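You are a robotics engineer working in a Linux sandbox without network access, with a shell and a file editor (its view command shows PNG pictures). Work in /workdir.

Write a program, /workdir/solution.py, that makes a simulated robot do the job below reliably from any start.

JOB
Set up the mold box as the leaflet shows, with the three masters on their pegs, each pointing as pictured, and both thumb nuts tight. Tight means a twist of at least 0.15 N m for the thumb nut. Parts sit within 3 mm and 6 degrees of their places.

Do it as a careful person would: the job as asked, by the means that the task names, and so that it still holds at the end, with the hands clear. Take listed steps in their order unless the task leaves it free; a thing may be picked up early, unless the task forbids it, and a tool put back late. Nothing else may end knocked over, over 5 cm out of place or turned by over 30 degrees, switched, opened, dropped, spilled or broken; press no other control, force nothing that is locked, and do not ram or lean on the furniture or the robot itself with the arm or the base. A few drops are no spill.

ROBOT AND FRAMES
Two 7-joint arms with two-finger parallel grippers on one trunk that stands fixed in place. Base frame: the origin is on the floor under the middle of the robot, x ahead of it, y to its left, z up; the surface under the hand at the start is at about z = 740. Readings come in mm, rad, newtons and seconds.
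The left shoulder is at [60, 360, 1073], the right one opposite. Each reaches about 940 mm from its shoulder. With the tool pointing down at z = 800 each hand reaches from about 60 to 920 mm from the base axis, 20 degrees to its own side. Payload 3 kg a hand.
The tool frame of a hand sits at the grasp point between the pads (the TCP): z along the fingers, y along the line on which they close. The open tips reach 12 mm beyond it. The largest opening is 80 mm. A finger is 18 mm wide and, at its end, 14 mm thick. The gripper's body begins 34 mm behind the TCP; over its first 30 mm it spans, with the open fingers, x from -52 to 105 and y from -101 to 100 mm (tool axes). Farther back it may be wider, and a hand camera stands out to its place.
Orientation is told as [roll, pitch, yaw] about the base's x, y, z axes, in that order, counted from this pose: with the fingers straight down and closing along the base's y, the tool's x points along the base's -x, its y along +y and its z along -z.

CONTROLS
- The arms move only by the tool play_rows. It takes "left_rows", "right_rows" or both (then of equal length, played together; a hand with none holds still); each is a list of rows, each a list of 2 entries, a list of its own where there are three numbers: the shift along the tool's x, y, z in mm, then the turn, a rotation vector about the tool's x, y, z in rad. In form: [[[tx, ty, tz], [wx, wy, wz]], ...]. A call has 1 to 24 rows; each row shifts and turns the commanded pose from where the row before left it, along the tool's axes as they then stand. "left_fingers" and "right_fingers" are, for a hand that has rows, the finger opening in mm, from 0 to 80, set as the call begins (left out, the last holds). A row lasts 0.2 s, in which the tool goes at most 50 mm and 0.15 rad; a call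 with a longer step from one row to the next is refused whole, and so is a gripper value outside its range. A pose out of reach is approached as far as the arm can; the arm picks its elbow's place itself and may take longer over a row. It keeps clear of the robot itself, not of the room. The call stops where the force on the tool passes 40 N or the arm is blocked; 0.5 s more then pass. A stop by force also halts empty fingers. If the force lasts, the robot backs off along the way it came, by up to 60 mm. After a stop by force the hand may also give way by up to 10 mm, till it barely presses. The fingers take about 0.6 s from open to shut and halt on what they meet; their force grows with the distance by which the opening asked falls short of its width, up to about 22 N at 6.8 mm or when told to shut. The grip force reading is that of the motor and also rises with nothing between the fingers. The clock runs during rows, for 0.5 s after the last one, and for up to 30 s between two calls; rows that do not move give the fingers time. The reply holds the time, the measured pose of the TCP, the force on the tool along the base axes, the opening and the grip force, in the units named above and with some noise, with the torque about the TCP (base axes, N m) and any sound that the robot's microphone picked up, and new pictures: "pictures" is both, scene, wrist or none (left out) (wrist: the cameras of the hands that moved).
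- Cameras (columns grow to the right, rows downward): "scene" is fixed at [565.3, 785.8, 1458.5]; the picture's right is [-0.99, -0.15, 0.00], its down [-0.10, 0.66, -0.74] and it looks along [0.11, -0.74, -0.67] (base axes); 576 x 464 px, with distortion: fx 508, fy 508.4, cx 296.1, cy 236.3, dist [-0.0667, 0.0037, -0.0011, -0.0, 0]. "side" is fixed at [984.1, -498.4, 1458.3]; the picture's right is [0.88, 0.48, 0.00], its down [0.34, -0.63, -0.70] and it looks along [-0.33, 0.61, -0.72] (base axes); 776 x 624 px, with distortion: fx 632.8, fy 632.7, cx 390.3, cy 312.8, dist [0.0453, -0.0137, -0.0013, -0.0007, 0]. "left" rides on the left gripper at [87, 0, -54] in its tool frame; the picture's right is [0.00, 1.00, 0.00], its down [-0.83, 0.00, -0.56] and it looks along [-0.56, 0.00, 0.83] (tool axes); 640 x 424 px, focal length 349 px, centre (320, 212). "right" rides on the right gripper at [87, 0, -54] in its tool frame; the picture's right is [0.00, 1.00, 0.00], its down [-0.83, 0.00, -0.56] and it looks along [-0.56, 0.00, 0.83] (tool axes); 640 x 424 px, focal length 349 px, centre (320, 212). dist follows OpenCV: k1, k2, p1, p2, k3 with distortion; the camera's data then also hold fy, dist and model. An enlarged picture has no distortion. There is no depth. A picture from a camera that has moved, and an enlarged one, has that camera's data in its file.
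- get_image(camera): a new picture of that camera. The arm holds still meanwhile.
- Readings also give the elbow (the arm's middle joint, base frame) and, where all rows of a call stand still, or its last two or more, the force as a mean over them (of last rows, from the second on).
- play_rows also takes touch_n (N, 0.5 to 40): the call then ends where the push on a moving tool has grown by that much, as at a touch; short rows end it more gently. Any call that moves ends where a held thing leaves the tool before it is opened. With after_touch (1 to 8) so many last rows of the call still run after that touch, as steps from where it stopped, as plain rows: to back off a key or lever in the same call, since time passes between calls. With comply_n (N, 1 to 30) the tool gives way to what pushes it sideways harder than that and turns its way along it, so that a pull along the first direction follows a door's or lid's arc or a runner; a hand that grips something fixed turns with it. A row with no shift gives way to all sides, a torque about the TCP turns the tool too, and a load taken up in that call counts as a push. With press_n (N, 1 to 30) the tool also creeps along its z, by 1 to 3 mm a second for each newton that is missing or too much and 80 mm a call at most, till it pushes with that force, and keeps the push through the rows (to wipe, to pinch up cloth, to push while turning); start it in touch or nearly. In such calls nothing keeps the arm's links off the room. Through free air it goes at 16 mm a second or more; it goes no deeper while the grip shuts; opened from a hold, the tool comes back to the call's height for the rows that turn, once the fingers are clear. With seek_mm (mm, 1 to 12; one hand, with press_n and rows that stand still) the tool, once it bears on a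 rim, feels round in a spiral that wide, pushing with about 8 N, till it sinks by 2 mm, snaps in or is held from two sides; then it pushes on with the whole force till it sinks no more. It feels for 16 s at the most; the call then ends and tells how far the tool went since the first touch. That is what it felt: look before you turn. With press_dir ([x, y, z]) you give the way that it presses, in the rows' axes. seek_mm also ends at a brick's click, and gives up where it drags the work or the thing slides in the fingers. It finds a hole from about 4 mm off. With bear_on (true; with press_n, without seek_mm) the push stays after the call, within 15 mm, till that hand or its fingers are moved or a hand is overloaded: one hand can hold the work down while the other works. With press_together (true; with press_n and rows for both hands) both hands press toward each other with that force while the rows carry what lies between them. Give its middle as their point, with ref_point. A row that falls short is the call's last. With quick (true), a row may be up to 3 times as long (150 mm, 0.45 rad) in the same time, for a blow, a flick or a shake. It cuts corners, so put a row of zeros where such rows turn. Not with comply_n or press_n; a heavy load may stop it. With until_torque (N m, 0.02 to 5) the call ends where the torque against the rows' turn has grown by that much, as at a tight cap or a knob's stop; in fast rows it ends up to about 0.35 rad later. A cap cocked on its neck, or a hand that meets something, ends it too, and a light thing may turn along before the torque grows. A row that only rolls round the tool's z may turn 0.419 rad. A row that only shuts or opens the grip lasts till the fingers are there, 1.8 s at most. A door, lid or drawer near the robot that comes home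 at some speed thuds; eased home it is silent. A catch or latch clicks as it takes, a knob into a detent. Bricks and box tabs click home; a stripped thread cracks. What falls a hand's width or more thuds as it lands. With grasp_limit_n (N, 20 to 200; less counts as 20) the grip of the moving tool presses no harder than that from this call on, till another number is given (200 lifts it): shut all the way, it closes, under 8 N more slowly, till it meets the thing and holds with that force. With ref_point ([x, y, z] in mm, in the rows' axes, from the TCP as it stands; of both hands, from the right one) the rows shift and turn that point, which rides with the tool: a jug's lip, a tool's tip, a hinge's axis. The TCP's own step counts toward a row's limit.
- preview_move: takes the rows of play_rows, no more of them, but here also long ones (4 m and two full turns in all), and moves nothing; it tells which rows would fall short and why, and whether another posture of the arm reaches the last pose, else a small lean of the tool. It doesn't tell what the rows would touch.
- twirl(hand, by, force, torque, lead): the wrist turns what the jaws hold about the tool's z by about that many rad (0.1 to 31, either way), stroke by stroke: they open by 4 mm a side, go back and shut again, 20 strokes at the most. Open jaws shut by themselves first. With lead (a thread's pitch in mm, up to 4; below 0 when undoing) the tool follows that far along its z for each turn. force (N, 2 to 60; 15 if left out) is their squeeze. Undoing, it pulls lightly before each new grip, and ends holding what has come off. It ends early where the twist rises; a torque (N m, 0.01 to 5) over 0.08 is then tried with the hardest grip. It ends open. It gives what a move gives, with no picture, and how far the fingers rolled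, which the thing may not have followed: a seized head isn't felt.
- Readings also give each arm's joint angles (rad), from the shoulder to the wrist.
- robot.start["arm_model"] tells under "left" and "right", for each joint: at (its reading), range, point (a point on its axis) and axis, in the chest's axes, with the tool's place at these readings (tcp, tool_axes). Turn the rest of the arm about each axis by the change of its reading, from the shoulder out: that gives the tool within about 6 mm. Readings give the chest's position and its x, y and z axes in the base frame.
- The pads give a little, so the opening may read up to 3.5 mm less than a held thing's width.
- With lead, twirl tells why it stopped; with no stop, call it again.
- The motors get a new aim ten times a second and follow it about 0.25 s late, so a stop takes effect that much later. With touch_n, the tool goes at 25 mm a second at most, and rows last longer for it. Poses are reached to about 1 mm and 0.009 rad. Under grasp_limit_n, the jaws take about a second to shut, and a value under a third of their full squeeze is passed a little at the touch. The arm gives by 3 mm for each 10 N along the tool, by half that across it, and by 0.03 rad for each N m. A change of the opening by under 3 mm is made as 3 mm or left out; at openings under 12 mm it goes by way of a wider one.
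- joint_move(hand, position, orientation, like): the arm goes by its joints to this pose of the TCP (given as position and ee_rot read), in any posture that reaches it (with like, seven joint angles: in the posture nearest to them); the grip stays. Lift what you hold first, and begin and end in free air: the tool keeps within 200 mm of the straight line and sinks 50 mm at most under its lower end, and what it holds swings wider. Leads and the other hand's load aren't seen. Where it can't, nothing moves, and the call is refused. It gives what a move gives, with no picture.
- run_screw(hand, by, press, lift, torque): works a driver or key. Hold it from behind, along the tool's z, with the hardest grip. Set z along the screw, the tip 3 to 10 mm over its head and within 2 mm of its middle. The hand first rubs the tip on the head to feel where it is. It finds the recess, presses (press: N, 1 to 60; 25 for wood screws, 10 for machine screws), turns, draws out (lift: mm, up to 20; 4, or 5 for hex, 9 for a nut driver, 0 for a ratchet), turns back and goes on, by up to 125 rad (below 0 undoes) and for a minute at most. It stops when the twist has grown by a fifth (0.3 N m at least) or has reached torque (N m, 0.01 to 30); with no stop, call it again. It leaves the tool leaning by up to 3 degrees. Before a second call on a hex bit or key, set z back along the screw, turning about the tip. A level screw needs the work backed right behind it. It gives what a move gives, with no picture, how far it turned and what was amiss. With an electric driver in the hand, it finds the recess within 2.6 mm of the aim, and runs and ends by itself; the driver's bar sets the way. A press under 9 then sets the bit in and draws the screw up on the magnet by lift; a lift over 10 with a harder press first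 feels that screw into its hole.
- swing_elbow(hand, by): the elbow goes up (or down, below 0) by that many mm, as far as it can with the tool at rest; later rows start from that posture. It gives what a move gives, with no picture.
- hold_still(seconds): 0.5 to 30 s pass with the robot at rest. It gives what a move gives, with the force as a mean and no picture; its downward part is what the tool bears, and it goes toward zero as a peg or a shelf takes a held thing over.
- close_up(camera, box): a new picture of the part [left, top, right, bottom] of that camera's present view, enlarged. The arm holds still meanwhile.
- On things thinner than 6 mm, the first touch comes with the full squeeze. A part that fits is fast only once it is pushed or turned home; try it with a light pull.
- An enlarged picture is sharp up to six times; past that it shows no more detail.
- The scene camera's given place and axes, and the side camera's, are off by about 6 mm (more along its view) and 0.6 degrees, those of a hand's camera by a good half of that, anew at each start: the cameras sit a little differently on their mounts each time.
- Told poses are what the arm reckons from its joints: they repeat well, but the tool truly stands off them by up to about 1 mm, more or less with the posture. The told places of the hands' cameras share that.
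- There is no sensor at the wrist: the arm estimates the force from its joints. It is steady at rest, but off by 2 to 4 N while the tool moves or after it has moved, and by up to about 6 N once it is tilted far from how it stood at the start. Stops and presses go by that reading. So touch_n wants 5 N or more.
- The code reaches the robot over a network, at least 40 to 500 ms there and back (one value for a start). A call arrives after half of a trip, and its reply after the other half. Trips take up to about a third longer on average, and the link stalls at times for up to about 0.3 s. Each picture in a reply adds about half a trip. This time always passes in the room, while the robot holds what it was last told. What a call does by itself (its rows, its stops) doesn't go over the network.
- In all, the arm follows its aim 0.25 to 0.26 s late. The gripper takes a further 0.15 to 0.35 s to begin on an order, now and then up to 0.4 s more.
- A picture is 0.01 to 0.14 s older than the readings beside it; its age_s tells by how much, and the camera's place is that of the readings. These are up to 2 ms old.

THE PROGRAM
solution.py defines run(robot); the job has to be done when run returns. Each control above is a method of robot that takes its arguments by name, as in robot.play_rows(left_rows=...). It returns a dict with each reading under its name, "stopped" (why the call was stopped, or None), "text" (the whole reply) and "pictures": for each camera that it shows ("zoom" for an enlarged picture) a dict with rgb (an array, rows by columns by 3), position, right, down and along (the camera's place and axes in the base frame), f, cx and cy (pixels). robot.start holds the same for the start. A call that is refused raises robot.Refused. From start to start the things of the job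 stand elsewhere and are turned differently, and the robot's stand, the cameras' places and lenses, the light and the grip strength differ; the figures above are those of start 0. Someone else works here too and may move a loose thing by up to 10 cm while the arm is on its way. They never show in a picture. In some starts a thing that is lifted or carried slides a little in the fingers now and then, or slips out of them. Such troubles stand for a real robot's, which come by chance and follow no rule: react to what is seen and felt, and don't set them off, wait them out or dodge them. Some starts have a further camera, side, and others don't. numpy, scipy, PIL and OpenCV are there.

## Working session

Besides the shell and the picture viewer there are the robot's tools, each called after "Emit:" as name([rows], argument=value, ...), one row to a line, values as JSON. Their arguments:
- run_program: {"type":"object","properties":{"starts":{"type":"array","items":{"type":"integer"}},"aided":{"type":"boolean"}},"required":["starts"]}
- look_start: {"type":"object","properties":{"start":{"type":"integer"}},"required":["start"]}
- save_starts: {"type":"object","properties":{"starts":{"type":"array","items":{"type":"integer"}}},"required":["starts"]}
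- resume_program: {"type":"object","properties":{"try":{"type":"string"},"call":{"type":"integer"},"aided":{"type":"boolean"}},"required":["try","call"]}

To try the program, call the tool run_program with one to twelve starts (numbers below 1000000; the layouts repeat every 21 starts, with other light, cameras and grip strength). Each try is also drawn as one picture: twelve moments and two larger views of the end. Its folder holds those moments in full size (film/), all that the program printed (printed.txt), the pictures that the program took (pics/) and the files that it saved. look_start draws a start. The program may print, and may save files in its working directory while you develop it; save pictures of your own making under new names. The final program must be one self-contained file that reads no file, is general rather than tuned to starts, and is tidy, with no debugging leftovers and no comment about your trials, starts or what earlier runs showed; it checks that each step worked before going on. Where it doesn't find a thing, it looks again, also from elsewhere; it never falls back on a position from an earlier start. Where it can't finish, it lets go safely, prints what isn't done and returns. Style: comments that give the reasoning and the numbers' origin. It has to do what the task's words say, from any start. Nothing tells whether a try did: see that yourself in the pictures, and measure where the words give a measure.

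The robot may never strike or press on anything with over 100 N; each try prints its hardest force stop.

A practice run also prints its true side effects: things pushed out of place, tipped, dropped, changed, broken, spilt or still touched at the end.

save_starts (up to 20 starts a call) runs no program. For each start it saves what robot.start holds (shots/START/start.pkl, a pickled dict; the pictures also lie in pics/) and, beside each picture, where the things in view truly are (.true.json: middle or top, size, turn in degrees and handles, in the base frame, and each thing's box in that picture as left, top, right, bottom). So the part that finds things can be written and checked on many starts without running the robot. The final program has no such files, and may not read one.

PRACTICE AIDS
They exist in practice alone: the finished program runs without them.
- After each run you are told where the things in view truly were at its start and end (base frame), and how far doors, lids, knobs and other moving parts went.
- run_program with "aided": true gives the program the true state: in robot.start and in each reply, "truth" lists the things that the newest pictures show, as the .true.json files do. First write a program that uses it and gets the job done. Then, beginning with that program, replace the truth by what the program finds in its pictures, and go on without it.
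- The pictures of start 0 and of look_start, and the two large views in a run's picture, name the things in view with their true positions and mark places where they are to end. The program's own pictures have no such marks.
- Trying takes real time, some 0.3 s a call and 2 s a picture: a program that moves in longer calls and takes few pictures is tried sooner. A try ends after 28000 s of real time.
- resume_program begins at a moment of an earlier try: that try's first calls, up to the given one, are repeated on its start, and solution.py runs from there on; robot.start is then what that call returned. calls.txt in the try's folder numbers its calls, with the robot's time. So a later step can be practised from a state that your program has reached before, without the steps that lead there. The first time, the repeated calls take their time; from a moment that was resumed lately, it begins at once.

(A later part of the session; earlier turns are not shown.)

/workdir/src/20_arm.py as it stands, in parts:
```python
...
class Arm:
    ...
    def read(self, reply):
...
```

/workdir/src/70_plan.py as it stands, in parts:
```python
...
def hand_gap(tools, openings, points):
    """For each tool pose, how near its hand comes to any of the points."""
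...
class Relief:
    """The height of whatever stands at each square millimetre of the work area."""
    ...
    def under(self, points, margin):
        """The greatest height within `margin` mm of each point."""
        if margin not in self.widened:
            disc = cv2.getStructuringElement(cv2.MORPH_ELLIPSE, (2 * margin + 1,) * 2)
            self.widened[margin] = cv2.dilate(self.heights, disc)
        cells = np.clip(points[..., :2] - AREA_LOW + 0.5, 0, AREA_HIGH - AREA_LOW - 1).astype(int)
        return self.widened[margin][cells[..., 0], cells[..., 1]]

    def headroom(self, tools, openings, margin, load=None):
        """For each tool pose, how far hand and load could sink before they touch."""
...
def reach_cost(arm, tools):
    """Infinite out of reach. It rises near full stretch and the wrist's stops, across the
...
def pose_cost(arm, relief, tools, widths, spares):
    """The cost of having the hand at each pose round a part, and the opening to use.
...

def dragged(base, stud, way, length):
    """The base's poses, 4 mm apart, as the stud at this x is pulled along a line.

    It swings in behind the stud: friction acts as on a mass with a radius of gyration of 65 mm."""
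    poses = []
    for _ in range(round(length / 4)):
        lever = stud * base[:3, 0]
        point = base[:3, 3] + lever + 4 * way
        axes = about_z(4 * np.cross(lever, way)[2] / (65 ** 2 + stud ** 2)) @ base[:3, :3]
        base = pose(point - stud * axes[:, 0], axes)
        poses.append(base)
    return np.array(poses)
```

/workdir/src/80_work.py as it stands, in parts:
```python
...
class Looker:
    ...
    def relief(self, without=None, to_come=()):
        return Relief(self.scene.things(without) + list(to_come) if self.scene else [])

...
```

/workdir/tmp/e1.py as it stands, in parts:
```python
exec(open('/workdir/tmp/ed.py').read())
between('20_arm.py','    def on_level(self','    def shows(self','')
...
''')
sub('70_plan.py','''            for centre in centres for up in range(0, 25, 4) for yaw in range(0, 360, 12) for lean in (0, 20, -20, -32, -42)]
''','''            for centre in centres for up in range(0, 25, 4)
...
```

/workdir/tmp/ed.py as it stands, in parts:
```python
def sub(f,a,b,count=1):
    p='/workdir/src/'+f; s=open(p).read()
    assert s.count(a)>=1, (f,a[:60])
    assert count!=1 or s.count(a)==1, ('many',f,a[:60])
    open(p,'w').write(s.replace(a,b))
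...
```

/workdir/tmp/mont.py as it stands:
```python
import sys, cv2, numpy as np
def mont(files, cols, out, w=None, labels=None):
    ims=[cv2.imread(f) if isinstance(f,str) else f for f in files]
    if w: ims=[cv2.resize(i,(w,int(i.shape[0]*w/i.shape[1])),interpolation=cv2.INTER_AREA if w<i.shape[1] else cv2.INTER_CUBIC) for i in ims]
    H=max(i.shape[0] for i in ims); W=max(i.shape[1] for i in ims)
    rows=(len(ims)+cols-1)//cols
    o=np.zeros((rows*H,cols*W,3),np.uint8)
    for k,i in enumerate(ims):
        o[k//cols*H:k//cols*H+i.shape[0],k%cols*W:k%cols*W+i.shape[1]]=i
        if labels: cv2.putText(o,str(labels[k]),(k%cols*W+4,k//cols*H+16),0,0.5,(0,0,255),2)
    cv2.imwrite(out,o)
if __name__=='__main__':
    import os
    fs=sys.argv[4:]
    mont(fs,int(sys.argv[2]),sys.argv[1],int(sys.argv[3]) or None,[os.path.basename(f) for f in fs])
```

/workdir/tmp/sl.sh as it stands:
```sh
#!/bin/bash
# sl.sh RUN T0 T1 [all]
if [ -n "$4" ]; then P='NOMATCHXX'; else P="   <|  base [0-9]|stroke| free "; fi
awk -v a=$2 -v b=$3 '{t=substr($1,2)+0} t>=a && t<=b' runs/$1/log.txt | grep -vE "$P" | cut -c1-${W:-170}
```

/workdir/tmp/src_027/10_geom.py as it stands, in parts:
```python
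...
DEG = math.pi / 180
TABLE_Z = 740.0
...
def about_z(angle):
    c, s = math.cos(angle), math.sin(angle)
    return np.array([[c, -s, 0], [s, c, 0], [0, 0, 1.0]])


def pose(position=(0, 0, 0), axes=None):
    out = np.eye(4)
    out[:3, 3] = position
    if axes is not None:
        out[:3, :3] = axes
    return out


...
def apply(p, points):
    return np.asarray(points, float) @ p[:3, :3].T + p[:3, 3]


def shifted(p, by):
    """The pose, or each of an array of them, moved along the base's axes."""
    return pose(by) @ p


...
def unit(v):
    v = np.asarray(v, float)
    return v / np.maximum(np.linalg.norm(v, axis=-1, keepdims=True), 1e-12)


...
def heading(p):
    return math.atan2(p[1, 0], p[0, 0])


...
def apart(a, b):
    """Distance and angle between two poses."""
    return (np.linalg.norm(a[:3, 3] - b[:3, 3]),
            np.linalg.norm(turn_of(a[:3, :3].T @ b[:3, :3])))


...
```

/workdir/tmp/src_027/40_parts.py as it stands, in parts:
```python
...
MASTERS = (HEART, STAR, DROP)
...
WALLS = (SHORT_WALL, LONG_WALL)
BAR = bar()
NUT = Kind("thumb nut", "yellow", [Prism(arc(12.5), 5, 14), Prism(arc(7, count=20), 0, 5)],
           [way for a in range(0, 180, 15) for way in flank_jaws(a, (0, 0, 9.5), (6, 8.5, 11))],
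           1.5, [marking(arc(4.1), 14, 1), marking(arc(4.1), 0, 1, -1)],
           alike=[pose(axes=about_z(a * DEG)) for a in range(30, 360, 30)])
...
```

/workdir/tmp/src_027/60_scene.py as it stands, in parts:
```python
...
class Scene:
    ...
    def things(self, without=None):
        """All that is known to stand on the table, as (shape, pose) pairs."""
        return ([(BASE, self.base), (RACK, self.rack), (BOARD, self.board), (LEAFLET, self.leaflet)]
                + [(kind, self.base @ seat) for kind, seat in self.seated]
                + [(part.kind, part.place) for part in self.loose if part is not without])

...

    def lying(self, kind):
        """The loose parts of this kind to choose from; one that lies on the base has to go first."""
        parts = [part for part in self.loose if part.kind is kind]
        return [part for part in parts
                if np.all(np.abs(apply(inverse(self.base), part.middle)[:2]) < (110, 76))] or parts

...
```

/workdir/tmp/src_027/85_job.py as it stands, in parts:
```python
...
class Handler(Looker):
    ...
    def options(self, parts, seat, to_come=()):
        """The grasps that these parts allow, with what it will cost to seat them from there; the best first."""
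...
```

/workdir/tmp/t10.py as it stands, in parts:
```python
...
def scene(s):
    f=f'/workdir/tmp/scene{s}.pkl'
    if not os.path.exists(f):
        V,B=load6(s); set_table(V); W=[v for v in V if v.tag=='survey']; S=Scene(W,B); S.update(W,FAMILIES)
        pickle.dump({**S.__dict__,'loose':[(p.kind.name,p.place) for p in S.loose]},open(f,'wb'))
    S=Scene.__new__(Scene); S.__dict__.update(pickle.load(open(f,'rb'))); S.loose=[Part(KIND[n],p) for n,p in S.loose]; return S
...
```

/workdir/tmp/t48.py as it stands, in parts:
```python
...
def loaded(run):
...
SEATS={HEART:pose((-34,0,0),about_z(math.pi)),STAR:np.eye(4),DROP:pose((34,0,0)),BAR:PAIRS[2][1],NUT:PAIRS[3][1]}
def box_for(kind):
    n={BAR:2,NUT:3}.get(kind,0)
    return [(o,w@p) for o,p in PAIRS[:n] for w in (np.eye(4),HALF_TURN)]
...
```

View /workdir/tmp/m1.png

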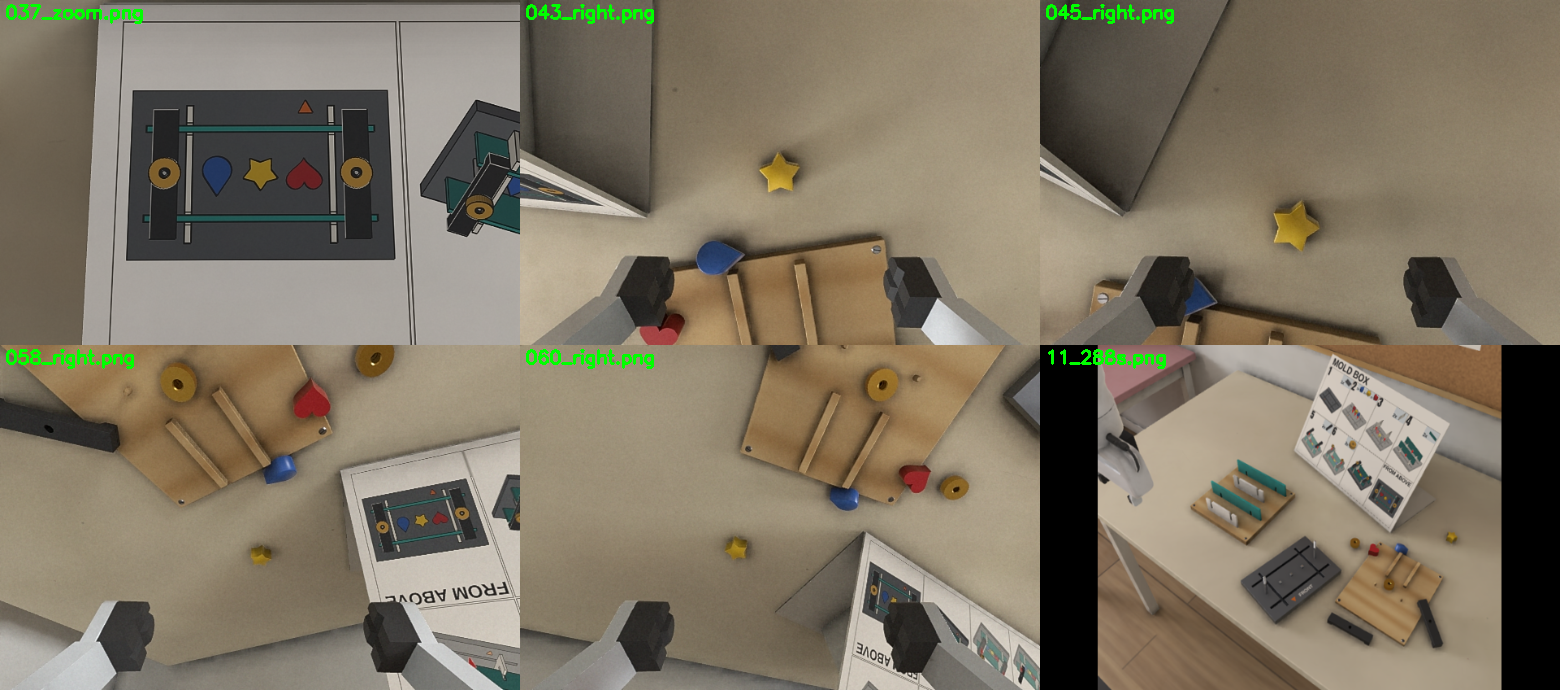

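View /workdir/tmp/m2.png

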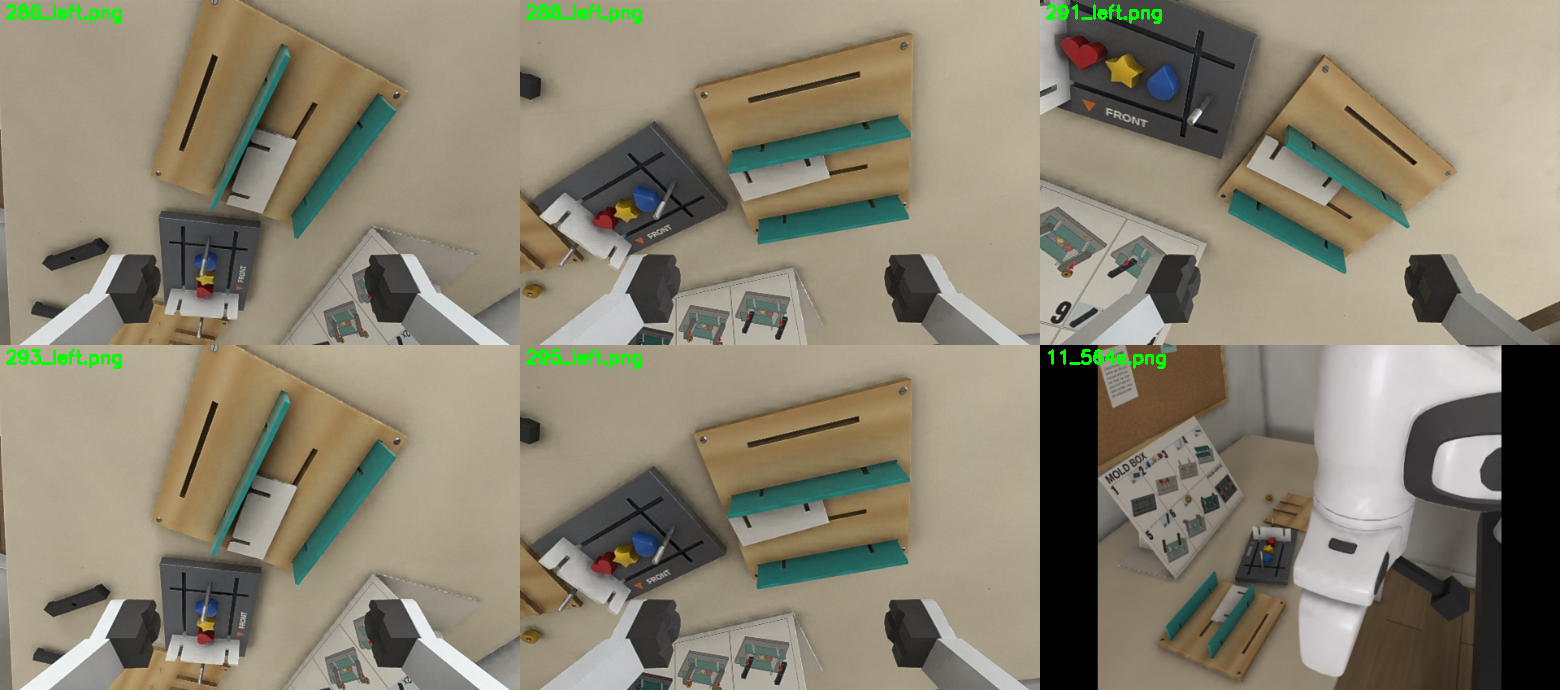

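```bash
cd /workdir && grep -h "aside .* wall" runs/*/log.txt | cut -c1-110 | head -20; echo; grep -l "aside .* wall cost [0-9]" runs/*/log.txt; cat tmp/off.py; cat src/85_job.py | sed -n 1,100p
```

```text
[373]  aside long wall cost 17.4 (548.0 130.0 740.0 | 0.0 0.0 0.0)
[250]  aside long wall cost inf (500.0 -190.0 740.0 | 0.0 0.0 0.0)

runs/016_start9/log.txt
import pickle, glob, sys
sys.path.insert(0,'/workdir/tmp')
from mont import mont
for _f in sorted(glob.glob('/workdir/src/[0-8]*.py')): exec(compile(open(_f).read(),_f,'exec'))
def load(run):
    out=[]
    with open(glob.glob(f'/workdir/runs/{run}/views.pkl')[0],'rb') as fh:
        while True:
            try: d=pickle.load(fh)
            except EOFError: break
            v=View.__new__(View); v.__dict__.update(d); v.rgb=cv2.imdecode(d['png'],1).astype(np.float32); v.size=np.array(v.rgb.shape[1::-1]); v.cache={}
            out.append(v)
    return out
def bgr(v): return np.ascontiguousarray(v.rgb[...,::-1].astype(np.uint8))
np.set_printoptions(precision=3,suppress=True,linewidth=170)
def truth_pose(t,z=None):
    c=np.array(t['centre'],float)
    if z is not None: c[2]=z
    return pose(c,about_z(t['yaw']*DEG))
def draw(v,items,scale=1,others=()):
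    im=cv2.resize(bgr(v),None,fx=scale,fy=scale,interpolation=cv2.INTER_CUBIC)
    for shape,place in items:
        p,_,_,k=shape.seen_edges(place,v,list(others)+fingers_in(v))
        for q,kk in zip(v.project(p)[0],k):
            cv2.circle(im,tuple(np.round(((q+0.5)*scale-0.5)*16).astype(int).tolist()),12,{1:(0,255,0),0:(255,255,0),-1:(255,0,255)}[kk],-1,cv2.LINE_AA,4)
    return im
def rectify(v,place,x0,x1,y0,y1,s,z=0):
    X,Y=np.meshgrid(x0+(np.arange(int((x1-x0)*s))+.5)/s,y1-(np.arange(int((y1-y0)*s))+.5)/s)
    px=v.project(apply(place,np.stack([X,Y,0*X+z],-1)))[0].astype(np.float32)
    return cv2.remap(bgr(v),px[...,0],px[...,1],cv2.INTER_CUBIC)
def loadcal(run):
    V=load(run); C=pickle.load(open(f'/workdir/tmp/cal_{run}.pkl','rb'))
    for v in V:
        if v.hand=='left': v.camera=v.camera@C
    return V
def grid(im,x0,x1,y0,y1,s,d=5):
    im=im.copy(); o=im.copy()
    for x in np.arange(np.ceil(x0/d)*d,x1,d):
        cv2.line(o,(int((x-x0)*s),0),(int((x-x0)*s),im.shape[0]),(0,0,255) if x==0 else (255,255,255),1)
    for y in np.arange(np.ceil(y0/d)*d,y1,d):
        cv2.line(o,(0,int((y1-y)*s)),(im.shape[1],int((y1-y)*s)),(0,0,255) if y==0 else (255,255,255),1)
    return cv2.addWeighted(im,.7,o,.3,0)
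def load6(s):
    run=f'006_start{s}'; V=load(run); C=pickle.load(open(f'/workdir/tmp/cal_{run}.pkl','rb'))
    for v in V: v.camera=v.camera@C[v.hand]
    return V,C['base']
RUNS=(0,1,2,3,5,7,10,12,13,14,16,18)
def set_table(V):
    for h in ('left','right'):
        t=commonest_colour([v for v in V if v.hand==h and v.tag=='survey'])
        for v in V:
            if v.hand==h: v.table=t
PAL={'red':(0,0,255),'orange':(0,128,255),'yellow':(0,255,255),'teal':(200,200,0),'blue':(255,0,0),'wood':(40,90,130),'white':(255,255,255),'dark':(110,110,110),'black':(0,0,0)}
def classes(v):
    im=np.zeros(v.rgb.shape,np.float32)+(90,150,90)
    for c in ('wood','white','dark','black','red','orange','yellow','teal','blue'):
        l=likeness(v,c)[...,None]; im=im*(1-l)+l*np.array(PAL[c])
    return im.astype(np.uint8)
# ---------------------------------------------------------------------------
# Taking, passing and setting down parts
# ---------------------------------------------------------------------------

REGRIP = 8.0  # the cost of a grip that has to be changed before the part can be seated


class Handler(Looker):
    """Gets a part into a hand in a grip with which that hand can seat it."""

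    socket_known = False

    def seat_costs(self, arm, relief, kind, seat):
        """What it costs this arm to seat the part from each of the kind's grips."""
        targets = [self.scene.base @ seat @ way for way in kind.alike]
        return seating_cost(arm, relief, kind, kind.grips, kind.widths, targets)[0]

    def options(self, parts, seat, to_come=()):
        """The grasps that these parts allow, with what it will cost to seat them from there; the best first."""
        kind, found = parts[0].kind, []
        reliefs = [self.relief(part, to_come) for part in parts]
        # Of the grips that need changing, one from the part's top sets it down upright,
        # and one from its underside is the easiest to pass on.
        upward = kind.grips[:, 2, 2]
        changed = REGRIP + (kind not in WALLS) * (2 - 2 * np.abs(upward) + 1.5 * (upward > 0))
        later = [np.minimum(changed, self.seat_costs(arm, reliefs[0], kind, seat)) for arm in self.arms]
        for skews in (askew(kind)[:1], askew(kind)[1:]):
            if min((grasp.cost for grasp in found), default=np.inf) > 4:
                found += [grasp for part, relief in zip(parts, reliefs) for arm, costs in zip(self.arms, later)
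                          for grasp in grasps(arm, relief, part, kind.holds, skews, costs)]
        if not found:
            log(" rough")  #DBG
            found = [grasp for part, relief in zip(parts, reliefs) for arm in self.arms
                     for grasp in grasps(arm, relief, part, rough_holds(part))]
        return sorted(found, key=lambda grasp: grasp.cost)[:60]

    def choose(self, parts, seat, current=None):
        """The best grasp of one of the parts, or a good one that is near the current."""
        found = self.options(parts, seat)
        if not found:
            self.scene.forget(parts[0])
            raise Trouble(f"the {parts[0].kind.name} can't be gripped where it lies")
        if current is None:
            return found[0]
        return min(found, key=lambda g: g.cost + 2 * (g.arm is not current.arm) + apart(g.tool, current.tool)[1])

    def take(self, parts, seat):
        """Looks at one of the parts from two sides, grips and lifts it. Returns the arm."""
        grasp, views = self.choose(parts, seat), []
        for _ in range(4):
            arm, part = grasp.arm, grasp.part
            log(" grasp", part.kind.name, arm.name, "cost %.1f" % grasp.cost, "grip", fmt(grasp.grip @ pose(axes=DOWN)), "open %.0f" % grasp.opening)  #DBG
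            if not views or views[-1].hand != arm.name:
                aside = 0.9 if arm.posture(grasp.tool)[1] < np.mean(arm.twist_range) else -0.9
                views = [self.look_at(arm, part.middle, yaw_of(grasp.tool) + aside, 200, 80)]
            self.travel(arm, raised(grasp.tool, 65))
            views.append(arm.picture())
            self.locate(part, views[-3:])
            planned, grasp = grasp, self.choose([part], seat, grasp)
            if grasp.arm is arm and np.all(np.less(apart(grasp.tool, planned.tool), (20, 0.4))):
                self.grip(grasp)
                return arm
        raise Trouble(f"no steady plan to grip the {parts[0].kind.name}")

    def grip(self, grasp):
        arm, part, kind = grasp.arm, grasp.part, grasp.part.kind
        # The fingers come in along their own plane, as nearly from above as that is.
        closing = grasp.tool[:3, 1]
        near = shifted(grasp.tool, 18 * unit((0, 0, 1) - closing[2] * closing))
        self.check(arm, arm.move(raised(near, 45), fingers=grasp.opening) or arm.move(near, step=15))
        arm.creep(grasp.tool, touch_n=9)
        log("  at grasp", fmt(arm.at, grasp.tool))  #DBG
        self.scene.forget(part)
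        try:
            if apart(arm.at, grasp.tool)[0] > 3.5:
                arm.shunned.append(grasp.tool)
                raise Trouble(f"the fingers met something on their way to the {kind.name}")
            self.shut(arm, kind, grasp.tool @ inverse(grasp.grip), grasp.width)
            # Gently, till the part is free: a wall stands 9 mm deep in its slot.
            self.check(arm, arm.move(raised(arm.aim, 16 if upright_wall(part) else 8), step=4, touch_n=20))
            log("  lifted", arm.force, arm.torque)  #DBG
        except Trouble:
            self.let_go(arm, grasp.opening)
            raise
        self.check(arm, arm.move(raised(arm.aim, 46 if upright_wall(part) else 17), step=12))

    def shut(self, arm, kind, place, width):
        """Closes the fingers on the part at this pose, and checks its width and its look."""
        arm.set_fingers(0)
        # The pads give: the opening reads up to 3.5 mm less than the width.
        if arm.opening < 2 or not -5 < arm.opening - width < 4:
            raise Trouble(f"the fingers missed the {kind.name}")
        # They draw the part to the middle, but leave it where it is along them.
        place = inverse(arm.at) @ place
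        x, y, z = apply(place, kind.points).T
        y = y[(np.abs(x) < 10) & (z > -7) & (z < 14)]
        place[1, 3] -= (y.min() + y.max()) / 2 if len(y) else 0
        arm.load = Part(kind, place)
        self.track_load(arm, arm.picture(), fresh=True)
```

```bash
cd /workdir && sed -n 285,400p src/88_job.py; cat tmp/sum.py
```

```text
        for _ in range(12):
            arm.roll(0.13, 0.065)
            openings.append(arm.opening)
            twists.append(arm.torque[2])
            if openings[-1] > min(openings) + 0.9 or min(twists[-2:]) > 0.6:
                log("  TIGHT", openings, np.round(twists[1:], 2).tolist())  #DBG
                return True
        log("  free", openings, np.round(twists[1:], 2).tolist())  #DBG
        return False

    def fit_part(self, kind, seat):
        """Fetches a part of this kind and changes the grip on it till it can be seated."""
        arm = next((arm for arm in self.arms if arm.load), None)
        for _ in range(8):
            if arm is None:
                if self.scene.missing(kind):
                    self.search(kind)
                if not self.scene.lying(kind):
                    raise Trouble(f"no {kind.name} can be found")
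                arm = self.take(self.scene.lying(kind), seat)
            if kind is STAR and not self.socket_known and arm.load.place[2, 2] < -0.5:
                self.find_socket(arm)
            if (kind is not STAR or self.socket_known) and self.insert(arm, seat):
                return
            if self.put_aside(arm, seat):
                arm = None
            else:
                taker = self.hand_over(arm, seat)
                if taker is None:
                    self.put_back(arm)
                arm = taker
        raise Trouble(f"no grip was found that seats the {kind.name}")

    def do_step(self, number, kind, seat):
        """One step of the leaflet, taken up from wherever an earlier attempt left it."""
        if len(self.scene.seated) <= number:
            self.fit_part(kind, seat)
        elif kind is not NUT:
            arm = self.nearest_arm(self.scene.base[:3, 3])
            point = apply(self.scene.base @ seat, kind.middle)
            self.look_at(arm, point, bearing(arm, point), 200)
            self.confirm(arm)
        if kind is NUT:
            self.tighten(seat)

    def take_stock(self, keep_hold):
        """Finds again what has been lost from sight, so that the hands can keep clear of it."""
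        scene, holder = self.scene, next((arm for arm in self.arms if arm.load), None)
        if scene.base_lost:
            self.find_base_again(holder or self.nearest_arm(scene.base[:3, 3]))
        if holder and keep_hold:
            return
        if holder:
            self.put_back(holder)
        for kind in list(scene.last_seen):
            if scene.missing(kind):
                self.search(kind)

    def persist(self, action, *arguments):
        """Tries again after trouble. A part still held is first laid down, but a step of
        the leaflet goes on with it every other time."""
        for attempt in range(12):
            try:
                if self.scene:
                    if attempt % 4 == 3:  # what was found there may not have been the part
                        self.scene.last_seen.clear()
                    self.take_stock(attempt % 2 and action == self.do_step)
                return action(*arguments)
            # The errors beside Trouble come of a picture in which a fit has nothing to go on.
            except (Trouble, ValueError, IndexError, cv2.error) as trouble:
                log("TROUBLE", trouble, "" if isinstance(trouble, Trouble) else "CRASH " + traceback.format_exc())  #DBG
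                print(f"Trying again: {trouble}")
                self.socket_known, last = False, trouble
        raise Trouble(last)

    def work(self):
        self.persist(self.survey)
        drawn = self.persist(self.read_leaflet)
        log("drawn", {k.name: fmt(s) for k, s in drawn.items()})  #DBG
        for _ in range(3):
            if self.reach_to_spare(self.scene.base) < 14:
                self.persist(self.draw_base_near)
        for number in (2, 3):
            self.persist(self.fetch_early, number)
        if ONLY: self.steps = lambda drawn, steps=self.steps: [s for s in steps(drawn) if s[0].name in ONLY]  #DBG
        for number, (kind, seat) in enumerate(self.steps(drawn)):
            log("STEP", kind.name, fmt(seat))  #DBG
            self.persist(self.do_step, number, kind, seat)
            self.to_do.remove(kind.name)

    def finish(self):
        """Lays down what is still held and takes the hands clear."""
        for arm in self.arms:
            for action in [self.put_back] * bool(arm.load) + [self.park]:
                try:
                    action(arm)
                except Trouble as trouble:
                    print(trouble)


def run(robot):
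    job = Job(robot)
    try:
        job.work()
        print("The mold box is set up and both thumb nuts are tight.")
        log("DONE")  #DBG
    except Trouble as trouble:
        log("GAVE UP", trouble)  #DBG
        print(f"Not done, as {trouble}. Still to fit: {', '.join(job.to_do)}.")
    except Exception: log("CRASH", traceback.format_exc())  #DBG
    finally:
        job.finish()
    score(robot)  #DBG
"""sum.py RUNPREFIX [pattern]: the noteworthy lines of each log"""
import sys,glob,re
pat=sys.argv[2] if len(sys.argv)>2 else 'SHORT|TROUBLE|CRASH|GAVE|SCORE|hand over|put back| rough|Error'
for d in sorted(glob.glob(f'/workdir/runs/{sys.argv[1]}*'),key=lambda d:int(d.split('start')[-1])):
    try: L=open(d+'/log.txt').read().splitlines()
    except OSError: print(d,'no log'); continue
    s=int(d.split('start')[-1]); c=lambda w:sum(w in l for l in L)
    print(f"== {s} (L{s%21}) {L[-1].split(']')[0][1:]}s aside {c(' aside ')} seek {c(' sought ')} strokes {c(' stroke ')} tight {c(' TIGHT ')} wider {c('base wider')} unwind {c(' unwind ')} {'DONE' if c('] DONE') else 'NOT DONE'}")
    step=''
    for l in L:
        if ' STEP ' in l: step=l.split('STEP ')[1].split(' (')[0]
        if re.search(pat,l) and 'SCORE ok 11' not in l: print('   ',step[:6],l[:190])
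```

```bash
cd /workdir && W=150 bash tmp/sl.sh 016_start9 345 440 | grep -v " at left\| at right" | head -30; grep -h "hand over .*wall" runs/*/log.txt | cut -c1-100 | head; grep -c "base is not where" runs/02[1-7]*/log.txt | grep -v ":0"; grep -h "TROUBLE" runs/02[1-7]*/log.txt | sed 's/^\[[0-9]*\] //' | cut -c1-70 | sort | uniq -c | sort -rn
```

```text
[350]   sought -2.4 [3.  1.4 2.3]
[350]   in (-3.9 0.1 -1.4 | -1.6 2.7 -0.1) [3.  1.4 2.3]
[355]   confirm long wall 58 1.00 0.29/98 (1.2 0.1 2.4 | -0.6 -1.3 0.1) true-est [-0.7, -1.1, -0.1] dyaw -180 tilt 0
[355] TROUBLE the long wall is not in its seat 
[355]  grasp long wall left cost 8.6 grip (20.0 0.0 46.0 | 0.0 0.0 180.0) open 25
[362]   locate long wall [59, 60] 1.00 0.92/262 (836.1 440.2 744.3 | 0.2 0.1 90.0) true-est [-0.2, -0.2, 0.7] dyaw 180 tilt 0
[367]   at grasp (0.6 0.3 0.1 | 0.2 -0.0 -0.1)
[370]   load 61 1.00 0.29/71 (-0.9 0.5 0.1 | 0.6 0.2 -0.0) w 4.3 true-est [-0.6, 0.4, 0.8] dyaw 180 tilt 1
[373]  aside long wall cost 17.4 (548.0 130.0 740.0 | 0.0 0.0 0.0)
[391]  grasp long wall left cost 1.0 grip (28.9 -0.0 44.1 | 37.4 -0.0 176.1) open 25
[400]   locate long wall [62, 63] 1.00 0.93/256 (770.5 216.4 747.3 | -0.2 -0.1 100.7) true-est [-0.4, -0.4, 0.7] dyaw -180 tilt 0
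[405]   at grasp (0.4 -0.1 0.3 | -0.1 -0.2 0.4)
[407]   load 64 0.97 0.29/34 (-1.0 -0.1 0.6 | -0.2 -0.1 -0.2) w 5.1 true-est [-0.8, -0.2, 0.3] dyaw -180 tilt 0
[412]   load 65 1.00 0.29/42 (0.1 -0.0 0.1 | -0.0 0.0 -0.0) w 5.1 true-est [-0.3, -0.3, 0.6] dyaw -180 tilt 0
[414]   load 66 1.00 0.29/42 (0.0 0.0 -0.0 | 0.0 -0.0 -0.0) w 5.1 true-est [-0.1, -0.0, 0.4] dyaw 180 tilt 0
[416]   hover (-0.2 -0.4 0.2 | -0.3 0.3 0.2)
[422]   down 8 7.8 [0.9 1.9 0.5]
[425]   down 14 5.7 [ 0.9  0.1 -0.2]
[426]   down 14 5.6 [ 0.4 -2.4  0.2]
[433]   sought -0.2 [ 1.1  1.4 -0.1]
[433]   in (-1.6 0.4 0.3 | -0.7 0.9 -0.1) [ 1.1  1.4 -0.1]
[438]   confirm long wall 67 1.00 0.29/154 (-0.2 -0.0 -0.0 | -0.5 -0.1 -0.1) true-est [-0.7, -0.2, 0.1] dyaw -180 tilt 1
[438] STEP long wall (0.0 36.0 -8.0 | 0.0 0.0 0.0)
[438]  grasp long wall left cost 0.0 grip (-20.0 0.0 46.0 | 0.0 0.0 -0.0) open 25
[250]  hand over long wall cost -3.1 (-42.7 0.0 47.8 | -0.0 -18.0 -0.0) [ 0.06 -0.54 -0.84] [-0.17  
     12 TROUBLE the clamp bar can't be gripped where it lies 
     11 TROUBLE the thumb nut can't be gripped where it lies 
      9 TROUBLE the thumb nut slipped out of the fingers 
      5 TROUBLE the fingers missed the clamp bar 
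      5 TROUBLE the fingers met something on their way to the thumb nut 
      4 TROUBLE the short wall slipped out of the fingers 
      4 TROUBLE the short wall is not in its seat 
      4 TROUBLE the long wall slipped out of the fingers 
      3 TROUBLE the star is not where it was 
      3 TROUBLE the fingers missed the star 
      3 TROUBLE the clamp bar slipped out of the fingers 
      2 TROUBLE the fingers missed the heart 
      1 TROUBLE the star slipped out of the fingers 
      1 TROUBLE the star isn't in the fingers as it should be 
      1 TROUBLE the right arm stopped: it fell short 
      1 TROUBLE the long wall is not in its seat 
      1 TROUBLE the left arm stopped: stopped in row 2 (left hand): the held t
      1 TROUBLE the left arm stopped: stopped in row 2 (left hand): the force 
      1 TROUBLE the heart slipped out of the fingers 
      1 TROUBLE the heart is not where it was 
      1 TROUBLE the fingers missed the thumb nut 
      1 TROUBLE the fingers met something on their way to the star 
      1 TROUBLE the fingers met something on their way to the clamp bar 
      1 TROUBLE the drop slipped out of the fingers 
      1 TROUBLE the drop is not where it was 
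      1 TROUBLE the clamp bar isn't in the fingers as it should be 
      1 TROUBLE the clamp bar is not where it was 
```

```bash
cd /workdir && grep -n "things(\|relief(" src/*.py | cut -c1-170; sed -n 1,22p src/88_job.py; sed -n 85,112p src/88_job.py
```

```text
src/60_scene.py:186:    def things(self, without=None):
src/60_scene.py:236:        return (self.shown(kind, place, views, self.things(part)) or 0) > 0.4
src/60_scene.py:242:                share = self.shown(part.kind, part.place, views, self.things(part))
src/60_scene.py:247:                kind, result = identify(kinds, near, close, self.things(), guess)
src/60_scene.py:248:                log("  patch", kind.name, near.round(), "%.2f %.2f" % (result.support, result.detail), (fmt(result.place), self.shown(kind, result.pla
src/60_scene.py:262:        for heights in (np.full(GRID.shape[:2], TABLE_Z + 14), Relief(self.things()).under(GRID, 8) + 10):
src/60_scene.py:267:        skip, found = look_alikes(kinds[0], self.things()), []
src/80_work.py:35:    def relief(self, without=None, to_come=()):
src/80_work.py:36:        return Relief(self.scene.things(without) + list(to_come) if self.scene else [])
src/80_work.py:60:        relief, ends = self.relief(), [arm.aim, goal]
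src/80_work.py:96:        tool = viewpoint(arm, self.relief(), point, yaw, distance, load=load_points(arm))
src/80_work.py:188:        load, others = arm.load, self.scene.things()
src/80_work.py:225:        result = identify([kind], part.middle, views, self.scene.things(part), part.place)[1]
src/85_job.py:21:        reliefs = [self.relief(part, to_come) for part in parts]
src/85_job.py:142:        kind, grip, relief = arm.load.kind, inverse(arm.load.place), self.relief(None, to_come)
src/85_job.py:180:        spots = self.free_spots(self.relief(), kind.radius)[0]
src/85_job.py:182:        costs = pose_cost(arm, self.relief(), tools, np.full(len(tools), arm.opening), (20,))[0]
src/85_job.py:192:        taker, kind, relief = self.other(giver), giver.load.kind, self.relief()
src/88_job.py:38:        fixed = Relief(scene.things()[1:4])
src/88_job.py:47:                costs[Relief(scene.things()[1:]).headroom(tools, 30, 6) < 8] = np.inf
src/88_job.py:121:        costs, which, openings = seating_cost(arm, self.relief(), kind, inverse(arm.load.place)[None],
src/88_job.py:231:        others = [thing for thing in scene.things() if thing[0] is not kind or apart(thing[1], target)[0] > 1]
# ---------------------------------------------------------------------------
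# The job
# ---------------------------------------------------------------------------

# How far above its seat a part first meets what guides it.
ENTRY = {SHORT_WALL: GROOVE_DEPTH, LONG_WALL: WALL_HEIGHT, BAR: STUD_HEIGHT - WALL_TOP,
         NUT: STUD_HEIGHT - BAR_TOP, **{kind: PEG_HEIGHT for kind in MASTERS}}
QUARTER_TURN = pose(axes=about_z(math.pi / 2))
# After the masters, the leaflet has these in pairs: each seat and its opposite.
PAIRS = ((SHORT_WALL, pose((SHORT_WALL_X, 0, -GROOVE_DEPTH)) @ QUARTER_TURN),
         (LONG_WALL, pose((0, LONG_WALL_Y, -GROOVE_DEPTH))),
         (BAR, pose((STUD_X, 0, WALL_TOP)) @ QUARTER_TURN),
         (NUT, pose((STUD_X, 0, BAR_TOP))))
THREAD_LENGTH = 6.7  # a nut stands this far above its seat when its thread first takes
NUT_GRIP = 18.0  # the TCP over the bar while it turns a nut; the fingertips then clear the bar by 6 mm


class Job(Handler):
    def __init__(self, robot):
        super().__init__(robot)
        self.to_do = [kind.name for kind in MASTERS] + [kind.name for kind, _ in PAIRS for _ in range(2)]

            # It slides at about 5 N; 20 N would mean that it has met something.
            arm.move(shifted(arm.aim, pull), touch_n=20)
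        self.let_go(arm, 30)
        scene.base = bases[min(len(bases) - 1, int(np.linalg.norm((arm.at - start)[:2, 3]) / 4))]
        self.find_base_again(arm)

    def fetch_early(self, number):
        """Moves to a handy spot each part of this pair that would be much harder to
        grip, or couldn't be gripped at all, behind the box as it will stand by then."""
        scene, (kind, seat), ways = self.scene, PAIRS[number], (np.eye(4), HALF_TURN)
        box = [(other, scene.base @ way @ place) for other, place in PAIRS[:number] for way in ways]
        if scene.missing(kind):
            self.search(kind)
        for part in [part for part in scene.loose if part.kind is kind]:
            now, later = (min((grasp.cost for way in ways for grasp in self.options([part], way @ seat, to_come)),
                              default=np.inf) for to_come in ((), box))
            log(" later", kind.name, part.middle.round(), "%.1f > %.1f" % (now, later))  #DBG
            if later > max(now + 2, REGRIP):
                holder = self.take([part], seat)
                if not self.put_aside(holder, seat, box):
                    self.put_back(holder)

    def steps(self, drawn):
        """The leaflet's order. The star comes first of the masters, as its grip may need the
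        most room; of a pair, the farther comes first."""
        steps = [(kind, drawn[kind]) for kind in (STAR, HEART, DROP)]
        for kind, seat in PAIRS:
            steps += sorted([(kind, seat), (kind, HALF_TURN @ seat)],
```

```bash
cd /workdir && cat > tmp/e2.py <<'EOF'
exec(open('/workdir/tmp/ed.py').read())
sub('60_scene.py','def things(self, without=None):','def things(self, *without):')
sub('60_scene.py','for part in self.loose if part is not without])','for part in self.loose if part not in without])')
sub('60_scene.py','''    def lying(self, kind):
''','''    def has_seated(self, kind, seat):
        return any(other is kind and apart(place, seat)[0] < 5 for other, place in self.seated)

    def lying(self, kind):
''')
sub('80_work.py','''    def relief(self, without=None, to_come=()):
        return Relief(self.scene.things(without) + list(to_come) if self.scene else [])''','''    def relief(self, *without, to_come=()):
        return Relief(self.scene.things(*without) + list(to_come) if self.scene else [])''')
sub('85_job.py','def options(self, parts, seat, to_come=()):','def options(self, parts, seat, to_come=(), to_go=()):')
sub('85_job.py','self.relief(part, to_come) for','self.relief(part, *to_go, to_come=to_come) for')
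sub('85_job.py','self.relief(None, to_come)','self.relief(to_come=to_come)')
sub('70_plan.py','''def dragged(base''','''def strokes(arm, relief, part, grips):
    """Ways to push the part along with the end of a clamp bar in one of these grips, as (cost, the
    bar's first pose, the tool's, the shift). The cost is how far off and hemmed in the part ends."""
    points, runs, found = apply(part.place, part.kind.points), np.arange(0, 121, 6), []
    floor, (half_length, half_width, _) = points[:, 2].min(), BAR.corners.max(0)
    for angle, side in ((angle, side) for angle in np.arange(0, 360, 8) * DEG for side in (1, -1)):
        way, axes = about_z(angle)[:, 0], about_z(angle + side * math.pi / 2)
        # The bar lies square to the push and 7 mm behind the part. Its tip is 12 mm past where
        # they will meet, and its feet clear the table by 1.5 mm.
        rear = points[np.argmin(points @ way)]
        past = np.clip((part.middle - rear) @ axes[:, 0], 0, 15) + 12
        start = pose((*rear[:2], floor + 6) + (past - half_length) * axes[:, 0] - (half_width + 7) * way, axes)
        tools = np.concatenate([start @ alike @ grips for alike in BAR.alike])
        costs = pose_cost(arm, relief, tools, np.full(len(tools), 2 * half_width), (0,))[0]
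        tool, shifts = tools[np.argmin(costs)], np.outer(runs, way)
        if not np.isfinite(costs.min()) or hand_gap(tool, 2 * half_width, points)[0] < 4:
            continue
        moved = np.array([shifted(tool, shift) for shift in shifts])
        swept = np.r_[points, apply(start, BAR.points)] + shifts[:, None]
        free = np.cumprod((relief.under(swept, 1).max(1) < floor + 1) & np.isfinite(reach_cost(arm, moved))
                          & (relief.headroom(moved, 2 * half_width, 3) > 0))
        # Fingers need 25 mm beside a part, and a hand that leans out needs room in front of it.
        ends = part.middle + shifts
        near = ends - 60 * unit((ends - arm.shoulder) * (1, 1, 0))
        scores = (np.linalg.norm((ends - arm.shoulder)[:, :2], axis=1) + 0.1 * runs + 3 * costs.min()
                  + np.maximum(0, relief.under(points + shifts[:, None], 25).max(1) - floor)
                  + np.maximum(0, relief.under(near, 50) - floor) + np.where(free & (runs > 20), 0, np.inf))
        k = np.argmin(scores)
        found += [(scores[k], start, tool, shifts[k])] * int(np.isfinite(scores[k]))
    return found


def dragged(base''')
EOF
python tmp/e2.py && cat > tmp/t49.py <<'EOF'
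"""rake coverage: move parts outward, rake by pure translation until grippable"""
import sys
argv=sys.argv; sys.argv=['x']
exec(open('/workdir/tmp/t48.py').read())
def log(*a): pass
ENDS=BAR.grips[(BAR.grips[:,0,3]<-20)&(BAR.grips[:,2,2]<-0.6)]
rng=np.random.default_rng(int(argv[1])); tot=collections.Counter()
for run in argv[2:]:
    job,sc=loaded(run); every=list(sc.loose); out=[]
    for part in [p for p in every if p.kind not in WALLS]:
        kind=part.kind; home=part.place
        if min(np.linalg.norm(home[:2,3]-arm.shoulder[:2]) for arm in job.arms)<760: continue
        sc.seated=box_for(kind); sc.loose=[p for p in every if kind in MASTERS or p.kind is NUT or p.kind is kind]
        rel=job.relief(part); k=0
        for _ in range(60):
            a=rng.uniform(0,6.3); d=rng.uniform(50,100)
            p=pose((home[0,3]+d*math.cos(a),home[1,3]+d*math.sin(a),TABLE_Z-kind.corners[:,2].min()),about_z(heading(home)))
            rad=min(np.linalg.norm(p[:2,3]-arm.shoulder[:2]) for arm in job.arms)
            if rel.under(apply(p,kind.points),8).max()>TABLE_Z: continue
            part.place=p; k+=1; n=0; t=time.time(); trace=''
            while rad>790 and n<4 and not job.options([part],SEATS[kind]):
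                S=[s for arm in job.arms for s in strokes(arm,rel,part,ENDS)]
                if not S: n=9; break
                s=min(S,key=lambda s:s[0]); part.place=shifted(part.place,s[3]-7*unit(s[3])); n+=1; trace+='>(%d,%d)'%tuple(part.place[:2,3])
            tot[n]+=1
            if n: out.append('%s(%d,%d) r%d %s%s'%(kind.name[-3:],*p[:2,3],rad,trace,' FAIL' if n>3 else ''))
            if k==5: break
        part.place=home
    print('L%d'%(int(run.split('start')[1])%21),out,flush=True)
print(tot)
EOF
ls tmp/loose_* | sed 's/.*loose_//; s/.pkl//' | tr '\n' ' '
```

```text
023_start108 023_start109 023_start110 023_start111 023_start112 023_start113 023_start114 023_start115 023_start116 023_start117 023_start126 023_start128 025_start118 025_start119 025_start120 025_start121 025_start122 025_start123 025_start124 025_start125 025_start127 
```

```bash
cd /workdir && export OMP_NUM_THREADS=1 OPENBLAS_NUM_THREADS=1; R=($(ls tmp/loose_* | sed 's/.*loose_//; s/.pkl//')); (time python tmp/t49.py 1 ${R[@]:0:11}) > tmp/o1.txt 2>&1 & (python tmp/t49.py 2 ${R[@]:11}) > tmp/o2.txt 2>&1; wait; cat tmp/o1.txt tmp/o2.txt
```

```text
L3 []
L4 []
L5 ['rop(948,-171) r908 >(939,-157) FAIL']
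L6 []
L7 []
L8 ['art(932,-112) r907 >(905,-221)', 'art(934,-137) r902 >(907,-246)']
L9 ['art(892,20) r899  FAIL', 'bar(919,-51) r913  FAIL', 'bar(916,-27) r919  FAIL', 'bar(917,-36) r916  FAIL', 'bar(927,-109) r902 >(932,-93)>(930,-76)>(931,-59)>(931,-42) FAIL']
L10 []
L11 []
L12 ['nut(923,-120) r895 >(911,-232)']
L0 ['art(882,-14) r892  FAIL', 'nut(868,179) r828  FAIL', 'nut(885,26) r890  FAIL', 'nut(859,27) r865  FAIL', 'nut(865,-5) r880  FAIL', 'nut(853,-9) r867  FAIL']
Counter({0: 85, 9: 11, 1: 3, 4: 1})

real	1m32.056s
user	1m28.105s
sys	0m2.237s
L2 ['art(884,8) r896  FAIL', 'art(909,-7) r919  FAIL', 'art(972,-71) r956 >(977,-87)>(982,-104)>(978,-87)>(974,-71) FAIL', 'art(959,-110) r933 >(963,-223)>(915,-163)', 'bar(857,139) r827 >(865,123)', 'bar(937,129) r906  FAIL', 'bar(850,227) r801 >(850,244)']
L13 ['bar(919,-187) r877  FAIL', 'bar(932,-205) r886  FAIL', 'bar(928,-190) r884  FAIL']
L14 []
L15 ['nut(887,46) r884 >(884,17)>(880,1)>(873,17)>(872,0) FAIL', 'nut(896,-22) r902 >(885,4)>(881,-12)>(875,3)>(871,-12) FAIL']
L16 ['rop(879,-7) r892  FAIL', 'rop(911,-2) r923  FAIL', 'rop(875,-1) r891  FAIL', 'tar(931,-28) r933 >(945,-104)>(933,-216)']
L17 []
L18 []
L19 []
L20 ['rop(894,-19) r901 >(890,-59)']
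L1 []
Counter({0: 49, 9: 9, 4: 3, 1: 3, 2: 2})
```

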